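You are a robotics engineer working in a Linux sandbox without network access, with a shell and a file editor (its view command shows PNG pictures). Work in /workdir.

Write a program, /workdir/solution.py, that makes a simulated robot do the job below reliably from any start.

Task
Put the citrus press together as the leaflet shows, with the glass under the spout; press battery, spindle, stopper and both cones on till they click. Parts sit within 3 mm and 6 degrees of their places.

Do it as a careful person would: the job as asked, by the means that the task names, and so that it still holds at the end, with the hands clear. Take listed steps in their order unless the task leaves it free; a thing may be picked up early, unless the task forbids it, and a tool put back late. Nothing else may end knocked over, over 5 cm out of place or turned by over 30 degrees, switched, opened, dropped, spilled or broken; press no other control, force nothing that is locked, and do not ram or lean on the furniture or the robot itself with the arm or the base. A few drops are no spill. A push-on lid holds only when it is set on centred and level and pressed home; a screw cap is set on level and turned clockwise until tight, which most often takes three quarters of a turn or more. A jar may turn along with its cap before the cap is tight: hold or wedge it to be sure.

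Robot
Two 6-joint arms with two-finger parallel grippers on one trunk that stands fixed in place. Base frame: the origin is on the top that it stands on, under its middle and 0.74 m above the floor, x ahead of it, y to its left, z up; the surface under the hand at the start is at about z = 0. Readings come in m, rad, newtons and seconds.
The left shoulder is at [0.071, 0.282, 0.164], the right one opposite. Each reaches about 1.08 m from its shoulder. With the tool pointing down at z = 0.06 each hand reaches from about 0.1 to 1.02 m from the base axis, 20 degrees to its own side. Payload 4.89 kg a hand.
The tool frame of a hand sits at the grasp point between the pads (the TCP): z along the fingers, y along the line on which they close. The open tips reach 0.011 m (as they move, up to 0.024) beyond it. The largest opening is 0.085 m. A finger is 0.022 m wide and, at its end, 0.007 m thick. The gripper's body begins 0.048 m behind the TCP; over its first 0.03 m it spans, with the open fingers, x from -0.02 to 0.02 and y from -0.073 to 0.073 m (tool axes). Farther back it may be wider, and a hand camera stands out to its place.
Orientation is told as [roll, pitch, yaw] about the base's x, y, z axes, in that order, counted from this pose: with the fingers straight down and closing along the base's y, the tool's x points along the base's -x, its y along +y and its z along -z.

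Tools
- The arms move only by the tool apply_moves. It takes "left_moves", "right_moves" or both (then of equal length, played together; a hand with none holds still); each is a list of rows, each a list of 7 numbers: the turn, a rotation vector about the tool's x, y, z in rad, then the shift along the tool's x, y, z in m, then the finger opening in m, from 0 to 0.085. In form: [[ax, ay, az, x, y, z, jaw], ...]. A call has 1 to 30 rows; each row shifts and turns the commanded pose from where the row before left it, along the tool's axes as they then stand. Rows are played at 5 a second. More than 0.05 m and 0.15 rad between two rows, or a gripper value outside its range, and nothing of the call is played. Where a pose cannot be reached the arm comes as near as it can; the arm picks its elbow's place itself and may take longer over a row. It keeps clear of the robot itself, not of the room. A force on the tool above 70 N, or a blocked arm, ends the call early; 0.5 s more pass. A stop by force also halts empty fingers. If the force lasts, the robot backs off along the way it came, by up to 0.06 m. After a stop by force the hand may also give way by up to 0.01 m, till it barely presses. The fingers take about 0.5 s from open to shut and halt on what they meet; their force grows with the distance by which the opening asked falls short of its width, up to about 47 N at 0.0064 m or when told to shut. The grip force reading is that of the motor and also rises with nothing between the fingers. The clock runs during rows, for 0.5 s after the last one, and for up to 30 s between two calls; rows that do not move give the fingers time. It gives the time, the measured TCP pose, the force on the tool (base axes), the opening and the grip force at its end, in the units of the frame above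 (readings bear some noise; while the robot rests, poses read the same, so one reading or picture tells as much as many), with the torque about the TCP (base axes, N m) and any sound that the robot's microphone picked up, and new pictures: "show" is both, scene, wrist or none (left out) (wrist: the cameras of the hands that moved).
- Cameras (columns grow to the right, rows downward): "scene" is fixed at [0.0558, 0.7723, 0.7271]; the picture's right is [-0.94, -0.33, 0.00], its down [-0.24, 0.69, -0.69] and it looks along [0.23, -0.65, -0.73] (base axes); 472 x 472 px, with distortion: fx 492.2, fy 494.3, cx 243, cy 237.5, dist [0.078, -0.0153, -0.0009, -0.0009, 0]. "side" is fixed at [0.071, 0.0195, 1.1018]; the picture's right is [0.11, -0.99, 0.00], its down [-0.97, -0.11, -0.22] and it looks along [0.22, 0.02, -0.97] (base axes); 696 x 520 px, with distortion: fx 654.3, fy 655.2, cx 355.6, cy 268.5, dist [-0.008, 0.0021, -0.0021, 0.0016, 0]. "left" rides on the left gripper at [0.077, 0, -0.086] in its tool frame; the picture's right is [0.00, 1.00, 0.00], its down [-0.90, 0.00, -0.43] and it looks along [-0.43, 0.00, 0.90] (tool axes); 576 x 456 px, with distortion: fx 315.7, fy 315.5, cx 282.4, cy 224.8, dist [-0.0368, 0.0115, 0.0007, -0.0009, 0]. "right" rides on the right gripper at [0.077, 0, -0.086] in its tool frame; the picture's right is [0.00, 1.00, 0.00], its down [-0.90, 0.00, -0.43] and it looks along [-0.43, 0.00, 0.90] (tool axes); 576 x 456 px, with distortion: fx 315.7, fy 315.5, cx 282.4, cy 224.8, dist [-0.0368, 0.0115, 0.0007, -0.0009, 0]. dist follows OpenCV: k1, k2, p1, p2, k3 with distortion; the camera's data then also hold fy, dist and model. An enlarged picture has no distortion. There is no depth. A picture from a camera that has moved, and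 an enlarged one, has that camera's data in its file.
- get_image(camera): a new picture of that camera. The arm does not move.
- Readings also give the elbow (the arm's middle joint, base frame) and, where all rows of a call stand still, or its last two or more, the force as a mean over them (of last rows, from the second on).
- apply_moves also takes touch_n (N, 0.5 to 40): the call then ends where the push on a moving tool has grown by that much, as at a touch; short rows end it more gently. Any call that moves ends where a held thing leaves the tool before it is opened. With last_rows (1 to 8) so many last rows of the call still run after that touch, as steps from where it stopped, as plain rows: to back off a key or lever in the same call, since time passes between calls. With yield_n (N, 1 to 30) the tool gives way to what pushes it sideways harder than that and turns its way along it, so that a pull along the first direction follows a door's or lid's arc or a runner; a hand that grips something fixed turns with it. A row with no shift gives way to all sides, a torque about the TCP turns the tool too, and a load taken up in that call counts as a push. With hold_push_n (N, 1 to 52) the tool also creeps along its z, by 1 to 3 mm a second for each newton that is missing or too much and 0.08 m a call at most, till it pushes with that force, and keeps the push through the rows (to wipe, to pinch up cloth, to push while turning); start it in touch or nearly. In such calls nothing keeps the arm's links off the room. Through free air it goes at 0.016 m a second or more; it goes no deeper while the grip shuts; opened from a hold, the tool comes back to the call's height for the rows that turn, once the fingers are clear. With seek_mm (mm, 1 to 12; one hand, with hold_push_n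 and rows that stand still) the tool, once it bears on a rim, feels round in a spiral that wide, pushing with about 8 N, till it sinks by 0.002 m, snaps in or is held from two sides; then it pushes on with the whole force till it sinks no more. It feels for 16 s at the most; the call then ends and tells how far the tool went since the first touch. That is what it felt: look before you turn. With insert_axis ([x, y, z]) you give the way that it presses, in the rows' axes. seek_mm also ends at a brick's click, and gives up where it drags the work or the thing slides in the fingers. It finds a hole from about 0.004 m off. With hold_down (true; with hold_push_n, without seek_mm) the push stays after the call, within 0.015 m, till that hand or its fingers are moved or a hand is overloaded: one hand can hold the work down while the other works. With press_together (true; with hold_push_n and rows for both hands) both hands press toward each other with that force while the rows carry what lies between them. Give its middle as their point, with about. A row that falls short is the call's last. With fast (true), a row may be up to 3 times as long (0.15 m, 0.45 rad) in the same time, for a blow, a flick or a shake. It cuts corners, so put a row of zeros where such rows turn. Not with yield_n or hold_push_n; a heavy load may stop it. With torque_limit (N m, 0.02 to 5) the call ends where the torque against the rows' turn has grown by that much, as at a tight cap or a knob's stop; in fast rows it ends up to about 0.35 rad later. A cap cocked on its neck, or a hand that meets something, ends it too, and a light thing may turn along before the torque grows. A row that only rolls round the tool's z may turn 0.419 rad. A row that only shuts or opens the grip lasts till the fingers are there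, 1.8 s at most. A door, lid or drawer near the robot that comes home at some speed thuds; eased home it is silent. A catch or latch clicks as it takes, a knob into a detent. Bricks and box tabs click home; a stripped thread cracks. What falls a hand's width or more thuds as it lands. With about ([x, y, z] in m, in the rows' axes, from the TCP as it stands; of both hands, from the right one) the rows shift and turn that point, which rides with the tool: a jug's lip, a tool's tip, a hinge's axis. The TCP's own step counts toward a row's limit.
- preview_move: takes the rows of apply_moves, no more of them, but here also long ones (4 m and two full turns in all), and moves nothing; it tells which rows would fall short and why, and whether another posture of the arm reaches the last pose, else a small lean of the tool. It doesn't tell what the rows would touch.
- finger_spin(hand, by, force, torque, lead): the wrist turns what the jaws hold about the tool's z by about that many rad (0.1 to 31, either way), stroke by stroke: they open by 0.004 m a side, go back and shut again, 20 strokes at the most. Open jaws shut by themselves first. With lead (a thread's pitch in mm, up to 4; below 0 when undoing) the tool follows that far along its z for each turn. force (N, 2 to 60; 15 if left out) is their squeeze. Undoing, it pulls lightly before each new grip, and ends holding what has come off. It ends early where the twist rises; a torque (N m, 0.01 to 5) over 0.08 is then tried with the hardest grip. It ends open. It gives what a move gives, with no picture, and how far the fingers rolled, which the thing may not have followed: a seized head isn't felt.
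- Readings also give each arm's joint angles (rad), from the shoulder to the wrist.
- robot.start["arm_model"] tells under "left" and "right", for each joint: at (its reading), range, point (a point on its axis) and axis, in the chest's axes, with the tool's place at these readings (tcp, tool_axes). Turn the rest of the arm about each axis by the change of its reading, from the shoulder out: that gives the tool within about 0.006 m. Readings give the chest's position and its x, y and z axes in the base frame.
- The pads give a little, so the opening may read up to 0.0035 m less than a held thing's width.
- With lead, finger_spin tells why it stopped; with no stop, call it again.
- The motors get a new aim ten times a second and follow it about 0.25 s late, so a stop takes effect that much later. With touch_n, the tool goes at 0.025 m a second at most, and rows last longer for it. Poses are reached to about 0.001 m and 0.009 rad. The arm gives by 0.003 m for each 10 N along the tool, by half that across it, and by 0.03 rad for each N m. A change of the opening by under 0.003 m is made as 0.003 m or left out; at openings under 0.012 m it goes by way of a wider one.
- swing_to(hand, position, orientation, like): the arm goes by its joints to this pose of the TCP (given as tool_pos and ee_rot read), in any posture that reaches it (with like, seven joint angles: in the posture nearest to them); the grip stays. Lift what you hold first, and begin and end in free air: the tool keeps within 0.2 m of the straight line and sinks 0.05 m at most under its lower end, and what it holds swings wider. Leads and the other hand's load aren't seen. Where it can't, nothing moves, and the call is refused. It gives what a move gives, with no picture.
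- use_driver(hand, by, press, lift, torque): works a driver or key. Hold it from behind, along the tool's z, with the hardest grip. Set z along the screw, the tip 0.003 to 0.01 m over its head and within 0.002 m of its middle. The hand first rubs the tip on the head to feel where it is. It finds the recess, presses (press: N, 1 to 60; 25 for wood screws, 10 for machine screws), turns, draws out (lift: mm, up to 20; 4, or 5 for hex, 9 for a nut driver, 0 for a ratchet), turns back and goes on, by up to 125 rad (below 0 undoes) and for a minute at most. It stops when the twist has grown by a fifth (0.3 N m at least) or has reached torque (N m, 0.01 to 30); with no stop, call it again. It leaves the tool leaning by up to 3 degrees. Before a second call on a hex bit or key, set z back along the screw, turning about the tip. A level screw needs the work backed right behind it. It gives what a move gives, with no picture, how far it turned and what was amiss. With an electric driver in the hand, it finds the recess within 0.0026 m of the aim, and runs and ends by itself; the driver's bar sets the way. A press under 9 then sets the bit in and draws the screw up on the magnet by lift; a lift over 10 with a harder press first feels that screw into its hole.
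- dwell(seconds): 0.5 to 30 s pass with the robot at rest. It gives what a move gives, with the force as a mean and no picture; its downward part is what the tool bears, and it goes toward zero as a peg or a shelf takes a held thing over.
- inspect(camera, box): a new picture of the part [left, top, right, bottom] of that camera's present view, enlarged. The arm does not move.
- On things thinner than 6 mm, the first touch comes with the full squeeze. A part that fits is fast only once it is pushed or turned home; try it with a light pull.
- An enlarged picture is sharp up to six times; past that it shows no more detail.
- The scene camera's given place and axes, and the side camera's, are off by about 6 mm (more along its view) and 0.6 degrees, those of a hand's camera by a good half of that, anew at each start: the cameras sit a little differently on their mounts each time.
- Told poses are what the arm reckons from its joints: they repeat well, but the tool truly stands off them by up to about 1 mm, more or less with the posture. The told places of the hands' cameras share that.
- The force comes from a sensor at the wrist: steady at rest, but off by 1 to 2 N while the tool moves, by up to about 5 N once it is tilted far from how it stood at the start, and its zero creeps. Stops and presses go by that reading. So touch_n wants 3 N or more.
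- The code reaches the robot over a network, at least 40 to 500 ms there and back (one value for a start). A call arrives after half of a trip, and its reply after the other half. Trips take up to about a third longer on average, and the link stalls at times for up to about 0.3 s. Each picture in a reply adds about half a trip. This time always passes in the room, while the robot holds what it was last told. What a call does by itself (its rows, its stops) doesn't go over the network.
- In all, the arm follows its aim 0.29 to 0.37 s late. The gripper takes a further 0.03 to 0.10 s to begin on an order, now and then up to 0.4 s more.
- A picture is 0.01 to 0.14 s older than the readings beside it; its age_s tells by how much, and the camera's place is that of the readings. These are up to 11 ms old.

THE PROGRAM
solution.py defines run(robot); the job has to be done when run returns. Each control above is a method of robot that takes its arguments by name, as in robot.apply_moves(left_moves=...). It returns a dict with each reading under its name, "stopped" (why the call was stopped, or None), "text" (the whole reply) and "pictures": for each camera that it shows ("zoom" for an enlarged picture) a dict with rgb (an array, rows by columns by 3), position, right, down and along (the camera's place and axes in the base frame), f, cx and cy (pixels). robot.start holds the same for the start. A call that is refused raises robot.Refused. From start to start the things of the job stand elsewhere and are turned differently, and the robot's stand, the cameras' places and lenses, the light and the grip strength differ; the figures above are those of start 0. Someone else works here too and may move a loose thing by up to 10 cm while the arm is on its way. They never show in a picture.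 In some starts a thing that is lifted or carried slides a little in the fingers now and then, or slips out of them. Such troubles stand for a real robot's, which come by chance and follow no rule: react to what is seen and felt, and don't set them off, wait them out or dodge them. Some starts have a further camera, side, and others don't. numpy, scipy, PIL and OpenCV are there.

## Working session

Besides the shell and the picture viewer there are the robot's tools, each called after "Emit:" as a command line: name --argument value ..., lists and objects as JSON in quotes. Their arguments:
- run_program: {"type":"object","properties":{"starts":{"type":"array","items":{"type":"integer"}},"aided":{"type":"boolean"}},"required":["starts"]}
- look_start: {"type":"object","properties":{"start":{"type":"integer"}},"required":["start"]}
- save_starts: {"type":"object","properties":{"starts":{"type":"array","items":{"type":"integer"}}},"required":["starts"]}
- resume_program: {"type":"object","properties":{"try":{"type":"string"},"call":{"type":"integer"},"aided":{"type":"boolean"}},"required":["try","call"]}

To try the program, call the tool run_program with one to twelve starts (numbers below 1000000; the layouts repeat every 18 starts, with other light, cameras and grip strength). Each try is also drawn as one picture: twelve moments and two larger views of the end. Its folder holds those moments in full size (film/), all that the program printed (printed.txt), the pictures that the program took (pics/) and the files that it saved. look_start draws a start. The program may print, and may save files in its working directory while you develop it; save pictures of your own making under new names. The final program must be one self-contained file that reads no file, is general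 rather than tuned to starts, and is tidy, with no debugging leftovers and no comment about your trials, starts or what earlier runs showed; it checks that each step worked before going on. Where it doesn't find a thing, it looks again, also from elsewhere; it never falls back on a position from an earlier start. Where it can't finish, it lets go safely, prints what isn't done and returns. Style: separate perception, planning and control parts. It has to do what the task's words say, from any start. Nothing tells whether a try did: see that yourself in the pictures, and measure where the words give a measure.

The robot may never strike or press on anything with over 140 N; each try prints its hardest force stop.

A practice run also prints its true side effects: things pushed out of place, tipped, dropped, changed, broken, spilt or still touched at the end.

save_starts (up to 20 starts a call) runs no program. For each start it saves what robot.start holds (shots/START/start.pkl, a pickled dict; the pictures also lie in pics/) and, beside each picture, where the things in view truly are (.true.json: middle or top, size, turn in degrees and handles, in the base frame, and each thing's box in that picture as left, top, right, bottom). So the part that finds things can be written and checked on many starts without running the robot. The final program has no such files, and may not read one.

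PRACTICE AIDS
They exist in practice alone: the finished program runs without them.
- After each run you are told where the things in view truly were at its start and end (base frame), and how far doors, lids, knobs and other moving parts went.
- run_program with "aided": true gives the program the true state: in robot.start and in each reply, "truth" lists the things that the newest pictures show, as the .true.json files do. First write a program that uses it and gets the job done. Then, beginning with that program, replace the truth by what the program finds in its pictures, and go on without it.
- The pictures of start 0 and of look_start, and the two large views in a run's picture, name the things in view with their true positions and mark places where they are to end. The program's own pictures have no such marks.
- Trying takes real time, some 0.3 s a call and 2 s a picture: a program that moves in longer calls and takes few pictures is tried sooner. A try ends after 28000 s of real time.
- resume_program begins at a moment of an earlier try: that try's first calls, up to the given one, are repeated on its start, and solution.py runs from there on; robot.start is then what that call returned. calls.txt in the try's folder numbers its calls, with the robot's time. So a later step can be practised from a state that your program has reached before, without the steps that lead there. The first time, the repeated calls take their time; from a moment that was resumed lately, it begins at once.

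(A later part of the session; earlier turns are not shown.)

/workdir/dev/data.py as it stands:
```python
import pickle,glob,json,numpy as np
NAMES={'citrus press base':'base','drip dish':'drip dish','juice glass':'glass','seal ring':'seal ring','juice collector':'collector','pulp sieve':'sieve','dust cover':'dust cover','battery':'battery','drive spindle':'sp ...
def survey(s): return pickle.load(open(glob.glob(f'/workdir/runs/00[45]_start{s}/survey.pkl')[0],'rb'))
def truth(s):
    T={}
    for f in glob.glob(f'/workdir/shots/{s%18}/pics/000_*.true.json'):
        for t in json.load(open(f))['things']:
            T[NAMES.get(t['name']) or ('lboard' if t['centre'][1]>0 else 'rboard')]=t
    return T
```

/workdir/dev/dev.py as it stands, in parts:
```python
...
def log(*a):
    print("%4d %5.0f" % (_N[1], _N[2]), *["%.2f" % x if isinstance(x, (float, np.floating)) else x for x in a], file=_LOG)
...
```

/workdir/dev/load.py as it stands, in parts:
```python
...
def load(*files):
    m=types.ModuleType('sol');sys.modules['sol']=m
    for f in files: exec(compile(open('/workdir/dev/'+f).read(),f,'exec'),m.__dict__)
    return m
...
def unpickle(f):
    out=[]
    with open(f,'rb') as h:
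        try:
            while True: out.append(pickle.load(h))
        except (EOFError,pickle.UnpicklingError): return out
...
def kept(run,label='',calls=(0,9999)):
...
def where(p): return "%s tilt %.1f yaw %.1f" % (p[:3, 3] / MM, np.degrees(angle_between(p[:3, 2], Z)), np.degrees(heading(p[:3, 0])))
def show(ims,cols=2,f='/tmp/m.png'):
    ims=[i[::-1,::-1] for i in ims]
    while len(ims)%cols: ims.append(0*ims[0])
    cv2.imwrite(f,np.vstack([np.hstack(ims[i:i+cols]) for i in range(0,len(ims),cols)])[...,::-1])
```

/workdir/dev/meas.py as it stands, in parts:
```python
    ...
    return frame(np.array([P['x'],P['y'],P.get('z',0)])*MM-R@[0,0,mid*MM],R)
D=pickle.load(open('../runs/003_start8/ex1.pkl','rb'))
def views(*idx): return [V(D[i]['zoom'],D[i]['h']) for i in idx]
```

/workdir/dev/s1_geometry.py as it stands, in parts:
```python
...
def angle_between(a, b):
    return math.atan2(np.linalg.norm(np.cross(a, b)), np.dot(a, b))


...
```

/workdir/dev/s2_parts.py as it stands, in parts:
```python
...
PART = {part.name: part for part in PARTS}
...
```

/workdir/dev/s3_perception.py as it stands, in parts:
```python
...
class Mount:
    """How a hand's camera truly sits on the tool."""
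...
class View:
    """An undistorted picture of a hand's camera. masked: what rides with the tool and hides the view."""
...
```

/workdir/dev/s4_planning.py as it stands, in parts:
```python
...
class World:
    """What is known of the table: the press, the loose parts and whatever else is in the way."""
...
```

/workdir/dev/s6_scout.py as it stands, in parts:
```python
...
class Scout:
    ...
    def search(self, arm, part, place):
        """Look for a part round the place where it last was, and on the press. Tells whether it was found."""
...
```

```bash
cd /workdir/dev; cat fails.py load.py t5.py; ls ../runs | tail -30; grep -H "FAILED\|DROP" ../runs/*028*/log.txt ../runs/*030*/log.txt | sed 's|../runs/||' | cut -c1-150 | head -120
```

```text
# fails.py RUN: for each failed part its log lines and a montage of its first search picture and its first close look after it
import sys,glob,os,re
from PIL import Image,ImageDraw
import numpy as np
sel=[]
for d in sorted(glob.glob(f'/workdir/runs/{sys.argv[1]}*')):
    t=open(d+'/log.txt').read()
    for seg in t.split('===== ')[1:]:
        name=seg.split('\n')[0]
        if 'FAILED' not in seg: continue
        L=[l for l in seg.splitlines() if re.search('DROP|search|close look',l)];i=next(k for k,l in enumerate(L) if 'DROP' in l or k==len(L)-1)
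        print(d[-2:],name,' | '.join(re.sub(r' d\[.*','',l[11:]) for l in L[i:i+3]))
        c=int(L[min(i+1,len(L)-1)].split()[0]);fs=sorted(glob.glob(d+f'/v*_{c}_*.jpg'))
        sel+=[(d[-2:],f) for f in fs[int(sys.argv[2]):][:1]]
n=len(sel);cols=4;w=384;h=304;M=Image.new('RGB',(w*cols,h*((n+cols-1)//cols)))
for k,(s,f) in enumerate(sel):
    a=np.asarray(Image.open(f))/255.;im=Image.fromarray((255*a**0.8).astype(np.uint8));im.thumbnail((w,h));ImageDraw.Draw(im).text((3,3),s+' '+os.path.basename(f)[:-4],fill=(255,255,0));M.paste(im,(k%cols*w,k//cols*h))
M.save('/tmp/m.png')
import sys,types,pickle,time
def load(*files):
    m=types.ModuleType('sol');sys.modules['sol']=m
    for f in files: exec(compile(open('/workdir/dev/'+f).read(),f,'exec'),m.__dict__)
    return m
import glob,os
M=load(*[os.path.basename(f) for f in sorted(glob.glob('/workdir/dev/s[1-9]*_*.py'))])
globals().update({k:v for k,v in M.__dict__.items() if not k.startswith('__')})
from data import *
np.set_printoptions(precision=2,suppress=True,linewidth=170)
def survey_views(s):
    mounts={h:Mount() for h in HANDS};V=[];out=pickle.load(open('/workdir/dev/mounts.pkl','rb'))
    for d in survey(s): v=View(d['p'],mounts[d['h']],d['T'],[(finger_shape(d['jaw']),d['T'])]);v.h=d['h'];V.append(v)
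    for h in HANDS: mounts[h].pose=CAMERA_MOUNT@out[s,h,'tool',0][0]
    return V
M.log=M.snap=M.keep=M.change=M.where=M.show_transfer=lambda *a,**k:None
def draw(v,things,col=(0,255,0),im=None):
    im=v.rgb.copy() if im is None else im
    for sh,T in things:
        for p in v.outline(sh,T,max(0.0015,sh.radius/40)).pixels: cv2.circle(im,(int(p[0]*8),int(p[1]*8)),5,col,-1,cv2.LINE_AA,3)
    return im
ORDER=['small cone','large cone','battery','seal ring','stopper','collector','sieve','drip dish','dust cover','S','spindle','glass']
SC={}
def survey_world(s,fresh=False):
    fn=f'/tmp/world{s}.pkl'
    w=World()
    if os.path.exists(fn) and not fresh: w.__dict__.update(pickle.load(open(fn,'rb')));return w
    V=survey_views(s);w.base=find_base(V).pose
    known=w.press();w.boards=find_boards(V,known);w.leaflet=find_leaflet(V,known);known.append((LEAFLET,w.leaflet))
    for n in ORDER:
        if n=='S': w.sockets=find_sockets(V,known,w.boards);known+=[(SOCKET,p) for p in w.sockets];continue
        f=find_part(PART[n],V,known);w.loose[n]=f.pose;SC[n]=round(f.score*100);known.append((PART[n].shape,w.loose[n]))
    w.right_end=min(-0.58,find_right_end(V)+0.012,min(b[1,3] for b in w.boards)-0.36)
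    pickle.dump(w.__dict__,open(fn,'wb'));return w
def start_of(s): return pickle.load(open(f'/workdir/shots/{s%18}/start.pkl','rb'))
def unpickle(f):
    out=[]
    with open(f,'rb') as h:
        try:
            while True: out.append(pickle.load(h))
        except (EOFError,pickle.UnpicklingError): return out
def rundir(run): return sorted(glob.glob(f'/workdir/runs/*{run}*'))[0]
def kept(run,label='',calls=(0,9999)):
    K=[k for k in unpickle(rundir(run)+'/kept.pkl') if label in k['label'] and calls[0]<=k['call']<=calls[1]]
    for k in K:
        V=[]
        for d in k['views']:
            m=Mount();m.pose=d['mount']
            V.append(View(dict(rgb=cv2.imdecode(d['png'],1),f=d['f'],cx=d['c'][0],cy=d['c'][1]),m,d['tool'],[]));V[-1].open_area=cv2.imdecode(d['open'],0)
        k['views']=V
    return K
def state(run,call):
    st=[s for s in unpickle(rundir(run)+'/states.pkl') if s['call']<=call][-1];w=World();w.__dict__.update(st['world']);return w,Planner(w,st['start']),st
def where(p): return "%s tilt %.1f yaw %.1f" % (p[:3, 3] / MM, np.degrees(angle_between(p[:3, 2], Z)), np.degrees(heading(p[:3, 0])))
def show(ims,cols=2,f='/tmp/m.png'):
    ims=[i[::-1,::-1] for i in ims]
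    while len(ims)%cols: ims.append(0*ims[0])
    cv2.imwrite(f,np.vstack([np.hstack(ims[i:i+cols]) for i in range(0,len(ims),cols)])[...,::-1])
from load import *
# t5.py part tilt starts...: recovery plans for a part lying at a tilt near where it stood
p=next(q for q in PARTS if q.name.startswith(sys.argv[1]));tilt=float(sys.argv[2]);R=np.random.default_rng(1)
for s in map(int,sys.argv[3:]):
    w=survey_world(s);pl=Planner(w,start_of(s))
    for q in PARTS[:PARTS.index(p)]: del w.loose[q.name];w.fitted[q.name]=frame(np.array(q.seat)*MM)
    home=w.loose.pop(p.name)[:3,3]
    while True:
        a=R.uniform(0,6.3);place=home+R.uniform(0.02,0.08)*np.array([np.cos(a),np.sin(a),0])
        pose=resting(p.shape,rot(a*Z)@rot(np.radians(tilt)*Y),place,0);pts=apply(pose,p.shape.points)
        on=[polygon_distance(apply(inv(b),pts)[:,:2],BOARD.solids[0].plan) for b in w.boards]
        if any(o.max()<0.01 for o in on): pose=shifted(pose,BOARD_TOP*Z)
        if clearances(apply(pose,p.shape.points),np.zeros(len(pts))-0.0005,w.obstacles()).min()>0: break
    w.loose[p.name]=pose;o='';t0=time.time();w0=where(pose)
    for k in range(5):
        t=GraspPlanner(pl,p).plan(pose)
        o+='NONE' if t is None else '%s%.1f w%d %d/%d'%(t.hand[0],t.cost,t.grip.width,np.degrees(np.arccos(min(1,-t.pick[2,2]))),np.degrees(np.arccos(min(1,-t.place[2,2]))))
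        if t is None or t.rest is None: break
        pose=t.rest;o+='>(%d)'%np.degrees(angle_between(pose[:3,2],Z))
    print(s,w0,o,'%.0fs'%(time.time()-t0),flush=True)
024_start54
024_start55
024_start56
024_start57
024_start58
024_start59
025_start59
026_start60
026_start61
026_start62
026_start63
026_start64
026_start65
027_start65
028_start66
028_start67
028_start68
028_start69
029_start70
029_start71
029_start72
029_start73
029_start75
029_start77
030_start78
030_start79
030_start80
030_start81
030_start82
030_start83
028_start66/log.txt:  59   130 DROP 3 4 [ 378.1 -470.    69.8] tilt 90.2 yaw -146.3
028_start66/log.txt: 127   257 DROP 2 9 [ 334.8 -190.3  153.9] tilt 0.2 yaw 1.8
028_start66/log.txt: 179   351 DROP 8 9 [422.6  32.   85. ] tilt 0.3 yaw 59.8
028_start66/log.txt: 279   706 DROP 10 19 [ 476.4 -235.2  212.9] tilt 103.4 yaw -71.8
028_start66/log.txt: 386   950 DROP 0 8 [251.  252.4  97.6] tilt 16.7 yaw -4.1
028_start66/log.txt: 449  1052 DROP 4 21 [403.7 171.2 127.6] tilt 0.3 yaw 138.9
028_start66/log.txt: 501  1141 DROP 4 6 [381.9  38.6 178.2] tilt 0.1 yaw 4.0
028_start66/log.txt: 551  1234 DROP 5 11 [394.1 160.1 147.6] tilt 0.3 yaw -42.8
028_start66/log.txt: 605  1327 DROP 1 6 [ 286.2 -138.2  146.7] tilt 0.1 yaw 4.4
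028_start66/log.txt: 652  1410 DROP 6 8 [313.4 -15.7 203.7] tilt 0.1 yaw 42.7
028_start66/log.txt: 711  1515 DROP 2 6 [ 376.7 -103.1  178.3] tilt 0.0 yaw 13.4
028_start67/log.txt:  59   125 DROP 11 21 [ 426.3 -228.3  108. ] tilt 43.6 yaw -83.1
028_start67/log.txt: 127   266 DROP 6 37 [ 319.2 -429.4   97.4] tilt 6.9 yaw 56.3
028_start67/log.txt: 199   389 DROP 0 8 [ 384.4 -377.    92.4] tilt 0.1 yaw 8.2
028_start67/log.txt: 253   514 DROP 3 22 [299.4 186.2  83.6] tilt 96.7 yaw -43.0
028_start67/log.txt: 321   675 DROP 2 9 [242.6 164.4 157.5] tilt 12.7 yaw -13.5
028_start67/log.txt: 384   782 DROP 8 9 [244.7 -65.  164.8] tilt 0.3 yaw -107.1
028_start67/log.txt: 547  1227 FAILED collector
028_start68/log.txt:  59   139 DROP 15 20 [357.1 335.3 129.5] tilt 90.1 yaw -179.9
028_start68/log.txt: 128   305 DROP 3 22 [ 330.7 -339.9  102.2] tilt 5.5 yaw 32.1
028_start68/log.txt: 181   419 DROP 3 10 [ 332.4 -306.3  111.5] tilt 0.4 yaw 28.9
028_start68/log.txt: 233   533 DROP 2 21 [264.4  93.1  83.2] tilt 88.9 yaw -179.7
028_start68/log.txt: 304   725 DROP 0 10 [283.3 218.3  82.8] tilt 0.2 yaw -2.4
028_start68/log.txt: 394   922 DROP 6 7 [ 348.6 -116.8  166.2] tilt 0.2 yaw -178.1
028_start68/log.txt: 482  1149 FAILED collector
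028_start69/log.txt:  61   132 DROP 18 21 [ 299.5 -478.7   61.3] tilt 12.1 yaw -138.7
028_start69/log.txt: 111   239 DROP 4 16 [ 297.6 -260.5  134.2] tilt 2.5 yaw 40.7
028_start69/log.txt: 164   348 DROP 5 14 [ 460.9 -250.8  110.2] tilt 0.3 yaw 47.4
028_start69/log.txt: 216   473 DROP 8 15 [345.9 -61.4 146.6] tilt 45.1 yaw -142.2
028_start69/log.txt: 264   574 DROP 3 8 [303.9  30.  168.5] tilt 11.9 yaw -21.2
028_start69/log.txt: 327   687 DROP 5 11 [364.    0.5 166. ] tilt 0.1 yaw 132.3
028_start69/log.txt: 415   878 DROP 4 8 [379.9  97.8 139.4] tilt 0.2 yaw -25.0
028_start69/log.txt: 521  1151 FAILED stopper
028_start69/log.txt: 535  1188 DROP 4 9 [381.8  64.7 152.6] tilt 0.2 yaw -32.6
028_start69/log.txt: 592  1299 DROP 9 23 [ 269.3 -212.6  190.6] tilt 7.5 yaw 81.7
028_start69/log.txt: 678  1474 DROP 2 11 [ 373.  -318.1  112.9] tilt 0.1 yaw 24.1
028_start69/log.txt: 726  1559 DROP 0 6 [ 384.9 -254.4  111. ] tilt 0.2 yaw 6.1
028_start69/log.txt: 884  1794 FAILED dust cover
030_start78/log.txt:  59   120 DROP 12 21 [ 339.6 -113.    67.9] tilt 34.2 yaw 112.7
030_start78/log.txt: 175   354 FAILED battery
030_start78/log.txt: 228   458 DROP 4 12 [ 263.8 -382.4  117.7] tilt 13.3 yaw 41.9
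030_start78/log.txt: 268   529 FAILED drip dish
030_start78/log.txt: 282   558 DROP 0 13 [ 406.2 -341.2   84.8] tilt 0.0 yaw 3.3
030_start78/log.txt: 335   665 DROP 10 23 [290.7 206.6 124.7] tilt 76.0 yaw -114.3
030_start78/log.txt: 374   868 FAILED spindle
030_start79/log.txt:  59   132 DROP 14 16 [ 289.6 -469.5   68. ] tilt 0.5 yaw -180.0
030_start79/log.txt: 109   241 DROP 17 23 [ 239.6 -179.7  125. ] tilt 5.0 yaw 141.7
030_start79/log.txt: 163   353 DROP 2 12 [ 442.5 -354.    95.1] tilt 0.0 yaw 22.2
030_start79/log.txt: 216   473 DROP 8 10 [329.  409.1  71.4] tilt 96.0 yaw -24.4
030_start79/log.txt: 263   574 DROP 5 9 [351.5  22.4 176.4] tilt 1.0 yaw -48.5
030_start79/log.txt: 329   706 DROP 4 6 [350.9 -49.7 173. ] tilt 0.2 yaw -165.4
030_start79/log.txt: 448   980 FAILED collector
030_start80/log.txt:  59   141 DROP 12 22 [367.3  60.7 205.9] tilt 46.8 yaw -49.0
030_start80/log.txt: 134   328 DROP 2 30 [ 277.5 -231.7   77.5] tilt 0.0 yaw 23.6
030_start80/log.txt: 187   444 DROP 6 9 [360.1 -86.6 106.1] tilt 0.3 yaw 56.3
030_start80/log.txt: 240   598 DROP 1 6 [267.2 500.   82.1] tilt 96.4 yaw 94.6
030_start80/log.txt: 289   718 DROP 2 8 [326.1 289.5 115.4] tilt 1.2 yaw -3.1
030_start80/log.txt: 351   839 DROP 14 33 [430.7 261.6 170.4] tilt 0.1 yaw 56.3
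030_start80/log.txt: 404   957 DROP 3 7 [372.7  49.6 176.3] tilt 0.3 yaw -27.7
030_start80/log.txt: 456  1078 DROP 1 10 [453.9 373.8  97.1] tilt 0.0 yaw -16.9
030_start80/log.txt: 532  1231 DROP 1 6 [263.3 -77.5 122.3] tilt 0.2 yaw 4.3
030_start80/log.txt: 581  1342 DROP 0 9 [ 378.6 -200.8   96.2] tilt 0.1 yaw 4.6
030_start80/log.txt: 632  1458 DROP 6 7 [310.1  85.9 193.7] tilt 0.4 yaw 18.1
030_start80/log.txt: 705  1633 FAILED dust cover
030_start81/log.txt:  59   121 DROP 6 18 [ 300.3 -479.5   67.7] tilt 71.9 yaw 164.2
030_start81/log.txt: 132   279 DROP 6 8 [ 264.4 -444.1   66.7] tilt 2.3 yaw 56.2
030_start81/log.txt: 185   375 DROP 0 10 [ 443.4 -375.    83.7] tilt 0.0 yaw 5.5
030_start81/log.txt: 237   473 DROP 15 16 [332.9 -92.1 165.1] tilt 0.3 yaw 129.4
030_start81/log.txt: 291   575 DROP 1 10 [364.5 240.3  92.6] tilt 1.0 yaw -0.9
030_start81/log.txt: 356   689 DROP 3 7 [376.9  13.8 196.5] tilt 0.1 yaw -176.4
030_start81/log.txt: 409   805 DROP 5 15 [385.9  75.4  75.9] tilt 137.6 yaw -153.3
030_start81/log.txt: 458   890 DROP 1 10 [463.9 205.5 102.9] tilt 0.1 yaw -10.0
030_start81/log.txt: 512   981 DROP 5 6 [333.9 -92.4 197.3] tilt 0.4 yaw 23.3
030_start81/log.txt: 551  1158 FAILED small cone
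030_start81/log.txt: 565  1200 DROP 6 8 [ 338.6 -100.9  206.4] tilt 0.3 yaw 53.2
030_start81/log.txt: 660  1408 FAILED large cone
030_start81/log.txt: 675  1438 DROP 5 6 [334.3 -93.3 193. ] tilt 0.1 yaw 43.8
030_start81/log.txt: 751  1583 FAILED dust cover
030_start82/log.txt:  60   140 DROP 2 23 [ 405.8 -444.1  131.5] tilt 80.6 yaw -128.9
030_start82/log.txt: 129   303 DROP 7 8 [ 269.7 -470.5   68.2] tilt 0.5 yaw 59.0
030_start82/log.txt: 208   482 DROP 2 9 [ 439.3 -329.1  121. ] tilt 0.1 yaw 23.6
030_start82/log.txt: 283   653 DROP 6 17 [328.  167.9  85.2] tilt 68.5 yaw -142.1
030_start82/log.txt: 331   760 DROP 5 9 [385.9  73.7 166.2] tilt 0.2 yaw -20.8
030_start82/log.txt: 470  1064 FAILED seal ring
030_start82/log.txt: 485  1096 DROP 1 11 [409.3 127.7 126.2] tilt 0.1 yaw -168.4
030_start82/log.txt: 541  1219 DROP 0 7 [268.6  20.7  98.1] tilt 0.1 yaw -0.7
030_start82/log.txt: 590  1325 DROP 6 9 [409.6   7.  163.5] tilt 0.2 yaw -42.7
030_start82/log.txt: 679  1499 DROP 4 7 [ 361.9 -138.7  179.6] tilt 0.2 yaw 5.2
030_start82/log.txt: 740  1646 FAILED small cone
030_start82/log.txt: 755  1685 DROP 3 9 [ 411.8 -235.3  149.2] tilt 0.1 yaw 32.7
030_start82/log.txt: 794  1879 FAILED large cone
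030_start82/log.txt: 808  1923 DROP 5 7 [367.  -63.7 195.1] tilt 0.5 yaw 31.6
030_start82/log.txt: 869  2042 FAILED dust cover
030_start83/log.txt:  59   124 DROP 3 10 [ 382.1 -386.9  108.7] tilt 0.1 yaw 122.4
030_start83/log.txt: 108   223 DROP 8 18 [ 244.1 -195.6  149.5] tilt 4.2 yaw 73.8
030_start83/log.txt: 161   322 DROP 12 13 [201.3 -36.5  84.6] tilt 0.2 yaw 32.4
030_start83/log.txt: 234   504 DROP 23 25 [325.6 -67.2 161.6] tilt 5.3 yaw 177.2
030_start83/log.txt: 408   911 FAILED spindle
```

```bash
cd /workdir/runs; for d in 0[12]*; do [ -f $d/log.txt ] || continue; grep -q DROP $d/log.txt && continue; awk -v d=$d '/=====/{p=$4" "$5} /SETBACK.*(left the tool|no longer)/{f=1; printf "%s %s: %s", d, p, substr($0,20,40)} f&&/search/{print " -> " substr($0,12,70); f=0} END{if(f)print ""}' $d/log.txt; done
```

```text
014_start42 seal ring: it is no longer in the hand -> search 0.10 [391.9 166.3   4.1] tilt 7.0 yaw 0.1
014_start42 seal ring: it is no longer in the hand -> search 0.57 [133.8 156.9   6.6] tilt 0.0 yaw -0.0
014_start42 seal ring: it is no longer in the hand -> search 0.64 [309.5  12.8 101.4] tilt 9.9 yaw 157.6
014_start42 seal ring: stopped in row 5 (right hand): the held  -> search 0.63 [305.9   9.6 104.1] tilt 12.1 yaw 157.1
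014_start42 seal ring: stopped in row 5 (left hand): the held t -> search 0.68 [307.8   9.8 100.8] tilt 9.6 yaw 157.0
014_start42 seal ring: stopped in row 5 (right hand): the held  -> search 0.62 [309.2   9.7 104.1] tilt 11.4 yaw 0.3
014_start44 seal ring: it is no longer in the hand -> search 0.73 [311.5  85.8 100.4] tilt 0.8 yaw -90.0
024_start54 drip dish: stopped in row 3 (right hand): the held  -> search 0.69 [ 242.4 -259.8    7.5] tilt 0.0 yaw 0.0
024_start55 drip dish: it is no longer in the hand -> search 0.72 [248.1  18.   12.5] tilt 0.2 yaw -168.3
026_start65 glass : stopped in row 3 (right hand): the held  -> search 0.44 [ 494.3 -464.7   26.1] tilt 88.1 yaw -0.3
027_start65 spindle : stopped in row 14 (left hand): the held  -> search 0.61 [398.2  13.7   6.4] tilt 81.8 yaw 106.4
029_start72 spindle : stopped in row 3 (left hand): the held t -> search 0.61 [ 355.  -487.8   11.4] tilt 96.0 yaw -71.4
029_start72 seal ring: stopped in row 16 (left hand): the held  -> search 0.66 [228.3 274.   16.6] tilt 180.0 yaw -180.0
029_start72 dust cover: stopped in row 3 (right hand): the held  -> search 0.65 [ 395.8 -169.6    8.9] tilt 0.0 yaw 0.0
029_start73 drip dish: stopped in row 23 (right hand): the held -> search 0.70 [215.3 -29.6  11.3] tilt 18.4 yaw -1.5
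029_start73 drip dish: stopped in row 5 (right hand): the held  -> search 0.59 [211.6 -13.5  13.2] tilt 22.0 yaw -150.9
029_start75 drip dish: stopped in row 5 (left hand): the held t -> search 0.71 [ 260.3 -406.9    7.6] tilt 0.0 yaw -0.0
029_start75 large cone: stopped in row 1 (right hand): the held  -> search 0.77 [ 353.8 -422.9    8.3] tilt 0.0 yaw 0.0
```

```bash
cd /workdir/dev; ./r fails.py 028 0; ./r fails.py 030 1
```

```text
67 collector DROP 8 9 [244.7 -65.  164.8] tilt 0.3 yaw -107.1 | search 0.19 [229.9 -88.6  54.9] tilt 180.0 yaw -86.0 | search 0.21 [243.8 -72.1  88.1] tilt 17.2 yaw -107.0
68 collector DROP 6 7 [ 348.6 -116.8  166.2] tilt 0.2 yaw -178.1 | search 0.82 [375.9  -0.3   7.2] tilt 6.6 yaw 103.5 | close look 0.73 [375.7  -0.3   7.1] tilt 6.5 yaw 115.7
69 stopper DROP 4 8 [379.9  97.8 139.4] tilt 0.2 yaw -25.0 | search 0.78 [401.8 140.4   8.2] tilt 0.0 yaw -0.0 | close look 0.89 [401.  140.4   8.9] tilt 0.0 yaw -0.0
69 dust cover DROP 0 6 [ 384.9 -254.4  111. ] tilt 0.2 yaw 6.1 | search 0.66 [ 383.8 -280.6    8.7] tilt 0.0 yaw 0.0 | close look 0.71 [ 383.7 -280.9    8.3] tilt 0.0 yaw 0.0
78 battery DROP 12 21 [ 339.6 -113.    67.9] tilt 34.2 yaw 112.7 | search 0.16 [ 263.7 -121.9   14.1] tilt 18.6 yaw 85.0 | close look 0.19 [ 266.  -123.5   73.2] tilt 180.0 yaw -90.4
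78 drip dish DROP 4 12 [ 263.8 -382.4  117.7] tilt 13.3 yaw 41.9 | search 0.63 [ 267.  -365.9   24.5] tilt 180.0 yaw 180.0 | close look 0.72 [ 266.2 -365.9   23.7] tilt 180.0 yaw 180.0
78 spindle DROP 10 23 [290.7 206.6 124.7] tilt 76.0 yaw -114.3 | search 0.41 [194.7 107.5  11.3] tilt 96.0 yaw -175.8 | close look 0.68 [194.3 106.6  11.4] tilt 96.0 yaw -177.5
79 collector DROP 4 6 [350.9 -49.7 173. ] tilt 0.2 yaw -165.4 | search 0.40 [ 178.9 -222.4   43. ] tilt 22.5 yaw 178.4 | close look 0.08 [ 133.5 -187.8   46.5] tilt 31.1 yaw 48.5
80 dust cover DROP 6 7 [310.1  85.9 193.7] tilt 0.4 yaw 18.1 | search 0.36 [436.9  -0.3  66. ] tilt 163.7 yaw 179.9 | close look 0.29 [428.  -14.1  29.1] tilt 29.6 yaw 28.9
81 small cone DROP 5 6 [333.9 -92.4 197.3] tilt 0.4 yaw 23.3 | search 0.44 [ 224.3 -111.5    9.3] tilt 13.5 yaw -0.5 | close look 0.43 [ 225.3 -112.9   19.2] tilt 0.0 yaw -1.5
81 large cone DROP 6 8 [ 338.6 -100.9  206.4] tilt 0.3 yaw 53.2 | search 0.43 [ 396.9 -162.2   13.2] tilt 21.3 yaw -88.9 | close look 0.74 [ 400.5 -169.8    0. ] tilt 0.0 yaw -88.9
81 dust cover DROP 5 6 [334.3 -93.3 193. ] tilt 0.1 yaw 43.8 | search 0.48 [ 402.  -235.4   32.5] tilt 25.9 yaw 119.9 | close look 0.42 [ 396.6 -233.8   39.9] tilt 33.2 yaw 59.4
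82 seal ring DROP 5 9 [385.9  73.7 166.2] tilt 0.2 yaw -20.8 | search 0.31 [495.2  35.6  14.8] tilt 167.2 yaw 179.3 | close look 0.22 [497.7  22.4  13.9] tilt 38.8 yaw 178.8
82 small cone DROP 4 7 [ 361.9 -138.7  179.6] tilt 0.2 yaw 5.2 | search 0.43 [ 350.1 -205.7   39.1] tilt 180.0 yaw 180.0 | close look 0.47 [ 350.9 -208.2   38. ] tilt 170.4 yaw -179.6
82 large cone DROP 3 9 [ 411.8 -235.3  149.2] tilt 0.1 yaw 32.7 | search 0.28 [ 369.4 -204.9   12.5] tilt 22.2 yaw -90.1 | close look 0.78 [ 351.6 -157.5   17.3] tilt 23.1 yaw -150.0
82 dust cover DROP 5 7 [367.  -63.7 195.1] tilt 0.5 yaw 31.6 | search 0.71 [362.6 -56.2 127.8] tilt 4.2 yaw -97.9 | close look 0.33 [364.6 -55.3 130.2] tilt 5.9 yaw -97.4
83 spindle DROP 23 25 [325.6 -67.2 161.6] tilt 5.3 yaw 177.2 | search 0.28 [208.2 -75.   18.9] tilt 3.2 yaw -0.0 | close look 0.18 [205.6 -72.5  16.7] tilt 4.3 yaw 0.0
```

```bash
cd /workdir/runs; awk '/===== stopper/,/===== sieve/' 028_start69/log.txt | grep -v '@' | cut -c1-140; awk '/===== dust cover/,/real time/' 028_start69/log.txt | grep -v '@' | cut -c1-140 | head -70
```

```text
 400   845 ===== stopper
 407   863 close look 0.90 [428.1 308.3   8.8] tilt 0.0 yaw 0.0 d[0.5 0.2 1.6] r[-0.  0.  0.]
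 407   863 plan left 2.9 w20 open 35 tilt 0/0 seat
 410   871 pre-grasp 0.95 d[-0.3 -0.1 -0. ] r[-0.  0. -0.]
 415   878 DROP 4 8 [379.9  97.8 139.4] tilt 0.2 yaw -25.0
 415   878 SETBACK dropped
 424   896 search 0.78 [401.8 140.4   8.2] tilt 0.0 yaw -0.0
 431   912 close look 0.89 [401.  140.4   8.9] tilt 0.0 yaw -0.0 d[-0.8  0.1  0.7] r[ 0. -0.  0.]
 431   912 plan right 2.9 w20 open 35 tilt 0/0 seat
 434   919 pre-grasp 0.96 d[ 0.2 -0.3  0. ] r[-0. -0.  0.]
 441   929 in hand 0.75 49 d[-0.1  0.2  0.8] r[-0.  -0.2 -0. ]
 441   929 base 0.47 109 d[-0.2 -0.5 -0.3] r[0. 0. 0.]
 441   929 collector 0.58 195 d[0.5 0.  0.4] r[ 0.  -0.   0.3]
 444   934 in hand 0.72 57 d[-0.5  0.2  0.6] r[-0.   0.1 -0. ]
 444   934 base 0.45 157 d[-0.1 -0.3 -0.1] r[0.  0.  0.2]
 444   934 collector 0.60 330 d[0.4 0.4 0.4] r[ 0.  -0.   0.2]
 446   938 touch at [ 0.57  0.22 -7.75] force [0.2 0.  0.7]
 447   939 straighten [-2.84 -0.61  0.  ] to [-0.66 -0.59 -7.75]
 455   951 base 0.53 129 d[-0.   0.2  0.3] r[ 0.   0.  -0.7]
 455   951 seated 0.00 [ 80.4  -2.5 103.1] tilt 0.0 yaw -0.0
 455   951 SETBACK it isn't in its seat
 464   966 search 0.26 [ 306.3 -101.3  104.4] tilt 26.4 yaw -90.6
 464   966 SETBACK it isn't to be seen
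 502  1033 base 0.42 [ 309.2 -108.3    2.3] tilt 0.0 yaw 94.0
 502  1033 stopper 0.23 [307.1  -5.8  10.9] tilt 8.5 yaw 120.3
 508  1072 close look 0.30 [304.2  17.   16.3] tilt 90.0 yaw -172.4 d[-2.9 22.8  5.4] r[  29.8 -105.2  112.8]
 508  1072 SETBACK there is no way to take it
 515  1116 close look 0.30 [304.1  10.2  14.7] tilt 90.0 yaw -172.2 d[-0.1 -6.8 -1.6] r[-0.2  1.3  0.2]
 515  1116 SETBACK there is no way to take it
 521  1151 close look 0.32 [304.3  10.8  17.1] tilt 92.7 yaw 143.3 d[0.2 0.6 2.4] r[2.6 0.3 1.6]
 521  1151 SETBACK there is no way to take it
 521  1151 FAILED stopper
 521  1151 ===== sieve
 712  1535 ===== dust cover
 718  1547 close look 0.65 [ 383.9 -284.7    8.3] tilt 0.0 yaw -0.0 d[-0.8  9.  -0.7] r[ 0.  0. -0.]
 718  1547 plan right 0.5 w20 open 35 tilt 0/0 seat
 721  1552 pre-grasp 0.73 d[ 0.5  0.2 -0.1] r[-0.  0.  0.]
 726  1559 DROP 0 6 [ 384.9 -254.4  111. ] tilt 0.2 yaw 6.1
 726  1559 SETBACK dropped
 735  1577 search 0.66 [ 383.8 -280.6    8.7] tilt 0.0 yaw 0.0
 741  1585 close look 0.71 [ 383.7 -280.9    8.3] tilt 0.0 yaw 0.0 d[-0.1 -0.2 -0.3] r[-0.  0.  0.]
 741  1585 plan right 0.5 w20 open 35 tilt 0/0 seat
 744  1590 pre-grasp 0.65 d[ 0.5  0.6 -0.2] r[-0. -0.  0.]
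 751  1601 in hand 0.50 84 d[-0.1  0.1  0.4] r[-0.1  0.3 -0. ]
 751  1601 base 0.50 133 d[-0.2 -0.1  0. ] r[ 0.  0. -0.]
 751  1601 sieve 0.44 277 d[-0.9  0.8  0.8] r[ 0. -0. -0.]
 754  1604 in hand 0.53 83 d[-0.3  0.1 -0.2] r[-0.  -0.5  0. ]
 754  1604 base 0.51 241 d[ 0.2 -0.1 -0.1] r[0. 0. 0.]
 754  1604 sieve 0.38 518 d[-1.   0.7  0.9] r[ 0.  0. -0.]
 756  1608 touch at [-0.58  0.37  3.59] force [-0.1  0.  -0.6]
 757  1609 straighten [ 1.46 -1.88 -0.  ] to [-0.36 -0.42  4.69]
 765  1619 base 0.42 127 d[-0.  -0.9  0.6] r[ 0.   0.  -0.4]
 765  1619 seated 0.59 [  0.5  -1.8 140.2] tilt 2.6 yaw 0.0
 765  1619 SETBACK it sits askew
 771  1630 close look 0.55 [ 311.  -110.4  139.7] tilt 2.8 yaw 94.4 d[ 0.5 -1.3 -0.9] r[ 0.1 -0.3 -0. ]
 771  1630 plan right 0.6 w20 open 35 tilt 3/0 seat
 774  1635 pre-grasp 0.49 d[ 0.3  2.  -0. ] r[ 0.  -0.   0.2]
 781  1644 in hand 0.51 88 d[ 0.1  0.2 -0.1] r[-0.3 -0.  -0. ]
 781  1644 base 0.50 136 d[-0.4  0.9 -0.5] r[0.  0.  0.3]
 781  1644 sieve 0.40 270 d[ 0.9 -0.   1. ] r[ 0.  0. -0.]
 784  1648 in hand 0.56 80 d[-0.2 -0.   0. ] r[-0.1 -0.2 -0. ]
 784  1648 base 0.52 242 d[ 0.   0.1 -0.1] r[0.  0.  0.1]
 784  1648 sieve 0.35 510 d[ 1.  -0.2  1.1] r[-0.  0. -0.]
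 786  1652 touch at [-0.43  0.21  4.05] force [ 0.6  0.6 -0.6]
 787  1653 straighten [-0.75 -0.81 -0.  ] to [ 0.75 -0.29  3.95]
 795  1663 base 0.42 126 d[ 0.5 -0.8  0.7] r[ 0.   0.  -0.3]
 795  1663 seated 0.63 [  1.1  -1.3 140.3] tilt 2.7 yaw 0.0
 795  1663 SETBACK it sits askew
 801  1674 close look 0.57 [ 310.4 -110.2  139.9] tilt 3.3 yaw 94.5 d[ 0.4 -1.9 -0.7] r[-2.  -0.6 -0.1]
 801  1674 plan right 0.6 w20 open 35 tilt 3/0 seat
 804  1679 pre-grasp 0.45 d[ 0.3  1.7 -0. ] r[0.  0.  0.2]
 811  1688 in hand 0.57 83 d[-0.1  1.1 -0. ] r[-1.3 -0.1 -0. ]
 811  1688 base 0.47 134 d[-0.4  0.8 -0.5] r[0.  0.  0.3]
 811  1688 sieve 0.43 274 d[0.5 0.5 0.9] r[-0.  0. -0.]
 814  1692 in hand 0.65 83 d[0.1 0.2 0. ] r[-0.3  0.1 -0. ]
 814  1692 base 0.50 236 d[ 0.2 -0.1 -0.1] r[0. 0. 0.]
 814  1692 sieve 0.38 510 d[0.5 0.5 1.1] r[-0.   0.  -0.1]
 816  1696 touch at [-0.77  0.22  3.84] force [-1.5  0.4 -0.3]
 817  1697 straighten [ 0.15 -1.49 -0.  ] to [ 0.15 -0.21  4.14]
 825  1707 base 0.39 127 d[ 0.2 -0.8  0.7] r[ 0.   0.  -0.3]
 825  1707 seated 0.62 [  0.6  -2.3 140.3] tilt 2.8 yaw 0.0
 825  1707 SETBACK it sits askew
 831  1718 close look 0.57 [ 311.3 -110.9  139.7] tilt 2.8 yaw 94.6 d[ 0.3 -2.1 -1. ] r[-0.3 -0.1 -0. ]
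 831  1718 plan right 0.6 w20 open 35 tilt 3/0 seat
 834  1723 pre-grasp 0.54 d[0.4 2.2 0. ] r[0.  0.  0.3]
 841  1732 in hand 0.52 83 d[ 0.4  0.3 -0.1] r[-0.2 -0.   0. ]
 841  1732 base 0.49 131 d[-0.2  0.8 -0.6] r[0.  0.  0.1]
 841  1732 sieve 0.38 270 d[ 1.2 -0.5  0.9] r[-0.   0.  -0.1]
 844  1736 in hand 0.64 82 d[ 0.1  0.1 -0.1] r[-0.2 -0.1  0. ]
 844  1736 base 0.52 241 d[ 0.1  0.1 -0.1] r[0.  0.  0.1]
 844  1736 sieve 0.36 510 d[ 1.2 -0.6  0.9] r[ 0.  -0.  -0.1]
 846  1740 touch at [-0.73  0.18  4.17] force [-1.   0.2 -0.7]
 854  1750 base 0.41 122 d[ 0.2 -1.   0.8] r[ 0.   0.  -0.3]
 854  1750 seated 0.61 [  1.   -2.4 140.1] tilt 2.7 yaw 0.0
 854  1750 SETBACK it sits askew
 860  1761 close look 0.59 [ 311.1 -108.2  140.7] tilt 3.0 yaw 94.5 d[-0.1  0.2  0.2] r[ 0.3 -0.2  0. ]
 860  1761 plan right 0.6 w20 open 35 tilt 3/0 seat
 863  1766 pre-grasp 0.53 d[ 0.6  0.4 -0.4] r[0.  0.  0.1]
 870  1775 in hand 0.55 86 d[ 0.  -0.1  0.2] r[ 0.  -0.1 -0. ]
 870  1775 base 0.50 134 d[-0.3  0.7 -0.6] r[0.  0.  0.3]
 870  1775 sieve 0.40 271 d[ 1.1 -0.3  1.2] r[-0.  -0.  -0.1]
 873  1779 in hand 0.63 86 d[-0.   0.1  0.1] r[-0.  -0.1  0. ]
 873  1779 base 0.51 244 d[ 0.   0.1 -0.1] r[ 0.  0. -0.]
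```

```bash
cd /workdir/dev; cp s[1-7]_*.py old/; cat > mkfall.py <<'E'
from load import *
# first search after each drop or slip
import re
out=[]
for d in sorted(glob.glob('/workdir/runs/02[4-9]*')+glob.glob('/workdir/runs/03*')):
    if not os.path.exists(d+'/log.txt'): continue
    L=open(d+'/log.txt').read().splitlines();calls=[];f=False
    for l in L:
        if re.search('SETBACK.*(dropped|the held|no longer)',l): f=True
        if f and ' search ' in l: calls.append((int(l.split()[0]),l[18:]));f=False
    if not calls: continue
    K={k['call']:k for k in unpickle(d+'/kept.pkl') if 'search' in k['label']};S=unpickle(d+'/states.pkl')
    for c,l in calls:
        st=[s for s in S if s['call']<c][-1];k=K[c]
        out.append(dict(run=os.path.basename(d),call=c,name=k['things'][0][0],old=k['things'][0][1],score=float(l.split()[0]),views=k['views'],st=st))
pickle.dump(out,open('/workdir/dev/falls.pkl','wb'))
for i,o in enumerate(out): print(i,o['run'][-2:],o['call'],o['name'],o['score'],'%.0f'%np.degrees(angle_between(o['old'][:3,2],Z)),end=' | ')
E
./r mkfall.py; ls -la falls.pkl
```

```text
0 54 132 drip dish 0.69 0 | 1 55 110 drip dish 0.72 0 | 2 65 123 glass 0.44 88 | 3 65 236 spindle 0.61 82 | 4 66 68 battery 0.59 90 | 5 66 136 drip dish 0.69 0 | 6 66 189 glass 0.37 99 | 7 66 288 spindle 0.0 0 | 8 66 396 seal ring 0.61 0 | 9 66 458 collector 0.81 0 | 10 66 510 stopper 0.62 90 | 11 66 560 sieve 0.75 0 | 12 66 614 small cone 0.76 0 | 13 66 661 large cone 0.58 0 | 14 66 720 dust cover 0.66 9 | 15 67 68 battery 0.56 90 | 16 67 136 drip dish 0.71 0 | 17 67 209 glass 0.56 0 | 18 67 263 spindle 0.67 96 | 19 67 330 seal ring 0.67 0 | 20 67 393 collector 0.19 180 | 21 68 68 battery 0.41 90 | 22 68 137 drip dish 0.7 0 | 23 68 190 glass 0.57 0 | 24 68 242 spindle 0.5 108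 | 25 68 313 seal ring 0.62 17 | 26 68 403 collector 0.82 7 | 27 69 70 battery 0.62 0 | 28 69 120 drip dish 0.62 0 | 29 69 173 glass 0.36 11 | 30 69 225 spindle 0.56 96 | 31 69 273 seal ring 0.56 180 | 32 69 337 collector 0.71 8 | 33 69 424 stopper 0.78 0 | 34 69 545 sieve 0.63 0 | 35 69 601 small cone 0.72 0 | 36 69 688 large cone 0.62 0 | 37 69 735 dust cover 0.66 0 | 38 72 211 spindle 0.61 96 | 39 72 261 seal ring 0.66 180 | 40 72 457 dust cover 0.65 0 | 41 73 95 drip dish 0.7 18 | 42 73 119 drip dish 0.59 22 | 43 75 118 drip dish 0.71 0 | 44 75 399 large cone 0.77 0 | 45 78 68 battery 0.16 19 | 46 78 237 drip dish 0.63 180 | 47 78 291 glass 0.69 0 | 48 78 344 spindle 0.41 96 | 49 79 69 battery 0.61 0 | 50 79 119 drip dish 0.72 0 | 51 79 172 glass 0.62 0 | 52 79 225 spindle 0.47 96 | 53 79 273 seal ring 0.63 0 | 54 79 338 collector 0.4 22 | 55 80 68 battery 0.47 90 | 56 80 143 drip dish 0.69 0 | 57 80 196 glass 0.33 87 | 58 80 249 spindle 0.43 96 | 59 80 298 seal ring 0.61 24 | 60 80 361 collector 0.86 0 | 61 80 414 stopper 0.65 90 | 62 80 465 sieve 0.71 0 | 63 80 488 sieve 0.76 0 | 64 80 541 small cone 0.7 0 | 65 80 591 large cone 0.71 0 | 66 80 641 dust cover 0.36 164 | 67 81 69 battery 0.65 90 | 68 81 141 drip dish 0.68 0 | 69 81 194 glass 0.54 0 | 70 81 246 spindle 0.63 0 | 71 81 300 seal ring 0.63 0 | 72 81 365 collector 0.81 11 | 73 81 418 stopper 0.66 90 | 74 81 468 sieve 0.67 0 | 75 81 521 small cone 0.44 14 | 76 81 574 large cone 0.43 21 | 77 81 684 dust cover 0.48 26 | 78 82 69 battery 0.57 90 | 79 82 138 drip dish 0.62 0 | 80 82 163 drip dish 0.66 0 | 81 82 217 glass 0.56 0 | 82 82 239 glass 0.58 0 | 83 82 292 spindle 0.55 96 | 84 82 340 seal ring 0.31 167 | 85 82 494 collector 0.71 0 | 86 82 550 stopper 0.65 90 | 87 82 600 sieve 0.66 17 | 88 82 688 small cone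 0.43 180 | 89 82 764 large cone 0.28 22 | 90 82 817 dust cover 0.71 4 | 91 83 68 battery 0.59 0 | 92 83 117 drip dish 0.7 10 | 93 83 170 glass 0.54 89 | 94 83 243 spindle 0.28 3 | -rw-r--r-- 1 agent agent 97328622 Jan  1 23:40 falls.pkl
```

```bash
cd /workdir/dev; cat > fl.py <<'E'
from load import *
F=pickle.load(open('/workdir/dev/falls.pkl','rb'))
def case(i):
    o=F[i];V=[]
    for d in o['views']:
        m=Mount();m.pose=d['mount']
        V.append(View(dict(rgb=cv2.imdecode(d['png'],1),f=d['f'],cx=d['c'][0],cy=d['c'][1]),m,d['tool'],[]));V[-1].open_area=cv2.imdecode(d['open'],0)
    w=World();w.__dict__.update(o['st']['world']);return PART[o['name']],V,w,o['st']['last'][1],o
def lab(im,t):
    im=(255*(im/255.)**0.8).astype(np.uint8)[::-1,::-1].copy();cv2.putText(im,t,(4,16),0,0.55,(255,255,0),1,cv2.LINE_AA);return im[::-1,::-1]
E
cat > /tmp/a.py <<'E'
from fl import *
ims=[]
for i in map(int,sys.argv[1:]):
    p,V,w,place,o=case(i)
    ims+=[cv2.resize(lab(v.rgb,'%d %s'%(i,p.name)),(480,380),interpolation=cv2.INTER_AREA) for v in V]
show(ims,3)
E
cp /tmp/a.py a.py; ./r a.py 20 54 66 77
```

```text
(no output)
```

View /tmp/m.png

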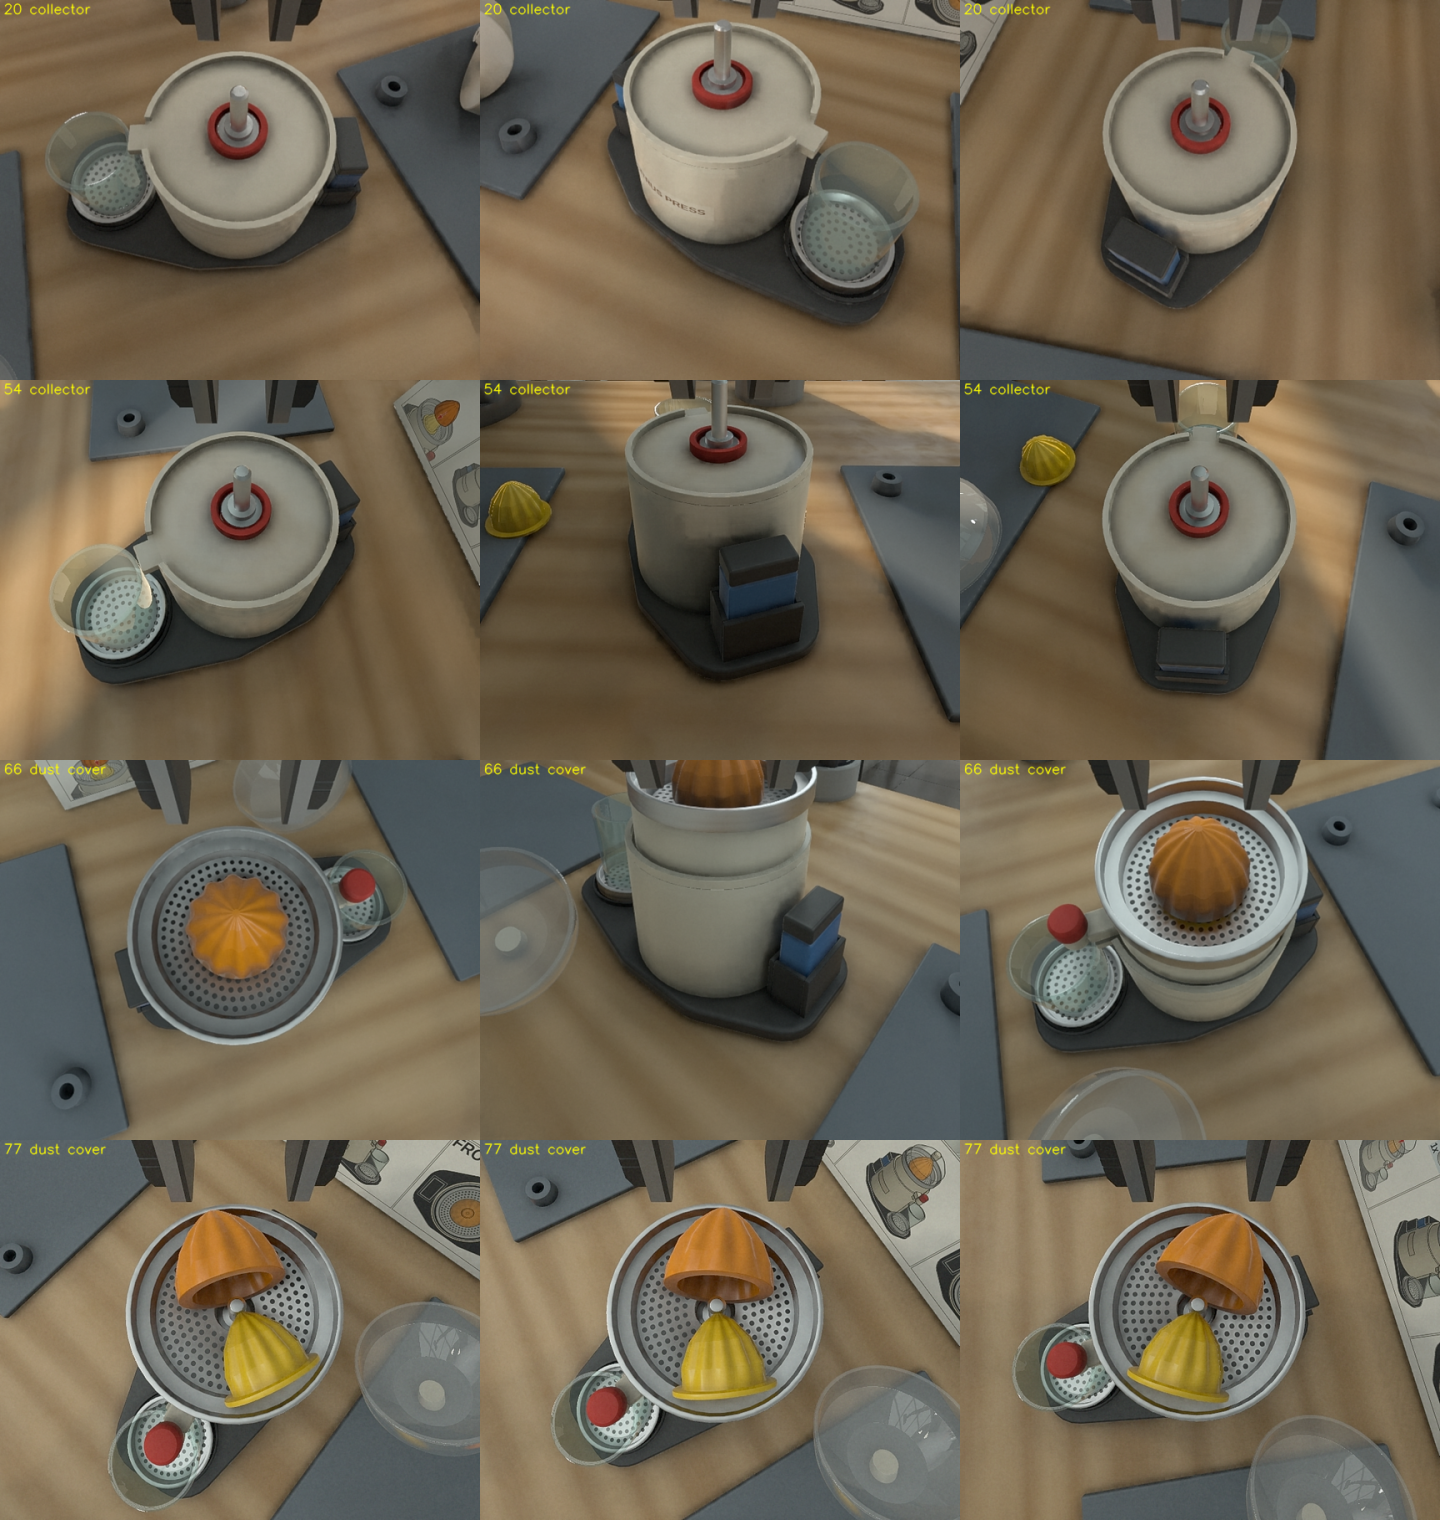

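```bash
cd /workdir/dev; cat > mkfall2.py <<'E'
from load import *
import re
out=[]
for d in sorted(glob.glob('/workdir/runs/028*')+glob.glob('/workdir/runs/030*')):
    S=unpickle(d+'/states.pkl');L=open(d+'/log.txt').read().splitlines();seen=set()
    for k in [k for k in unpickle(d+'/kept.pkl') if k['label']=='survey'][1:]:
        name=[l[17:] for l in L if '=====' in l and int(l.split()[0])<k['call']][-1]
        if name in seen: continue
        seen.add(name);st=[s for s in S if s['call']>=k['call']][0];st['last']=st['last'] or (0,None)
        out.append(dict(run=os.path.basename(d),call=k['call'],name=name,old=st['world']['loose'].get(name,np.eye(4)),score=0,views=k['views'],st=st))
F=pickle.load(open('/workdir/dev/falls.pkl','rb'))[:95]
pickle.dump(F+out,open('/workdir/dev/falls.pkl','wb'))
for i,o in enumerate(out): print(95+i,o['run'][-2:],o['call'],o['name'],len(o['views']),where(o['old']))
E
./r mkfall2.py; ls ../runs/030_start79 | grep -v '^v' ; cat ../runs/030_start79/printed.txt | head -30
```

```text
95 66 326 spindle 12 [ 518.49 -154.94    9.24] tilt 96.0 yaw -105.6
96 67 431 collector 12 [0. 0. 0.] tilt 0.0 yaw 0.0
97 69 502 stopper 12 [307.09  -5.82  10.94] tilt 8.5 yaw 120.3
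98 78 106 battery 12 [ 296.14 -110.62   17.61] tilt 89.0 yaw -96.5
99 78 213 drip dish 12 [ 211.85 -300.25    7.15] tilt 13.6 yaw 0.1
100 79 391 collector 12 [  81.06 -409.02   36.92] tilt 180.0 yaw -120.1
101 82 394 seal ring 12 [0. 0. 0.] tilt 0.0 yaw 0.0
102 83 295 spindle 12 [0. 0. 0.] tilt 0.0 yaw 0.0
calls.txt
film
film.png
kept.pkl
log.txt
pics
printed.txt
solution.py
states.pkl
trace.txt
battery: dropped
drip dish: dropped
glass: dropped
spindle: dropped
seal ring: dropped
collector: dropped
collector: it isn't where it was
collector: it isn't to be seen
collector: it isn't where it was
collector: it isn't to be seen
collector: it isn't to be seen
FAILED collector
Not put on: collector, stopper, sieve, small cone, large cone, dust cover
```

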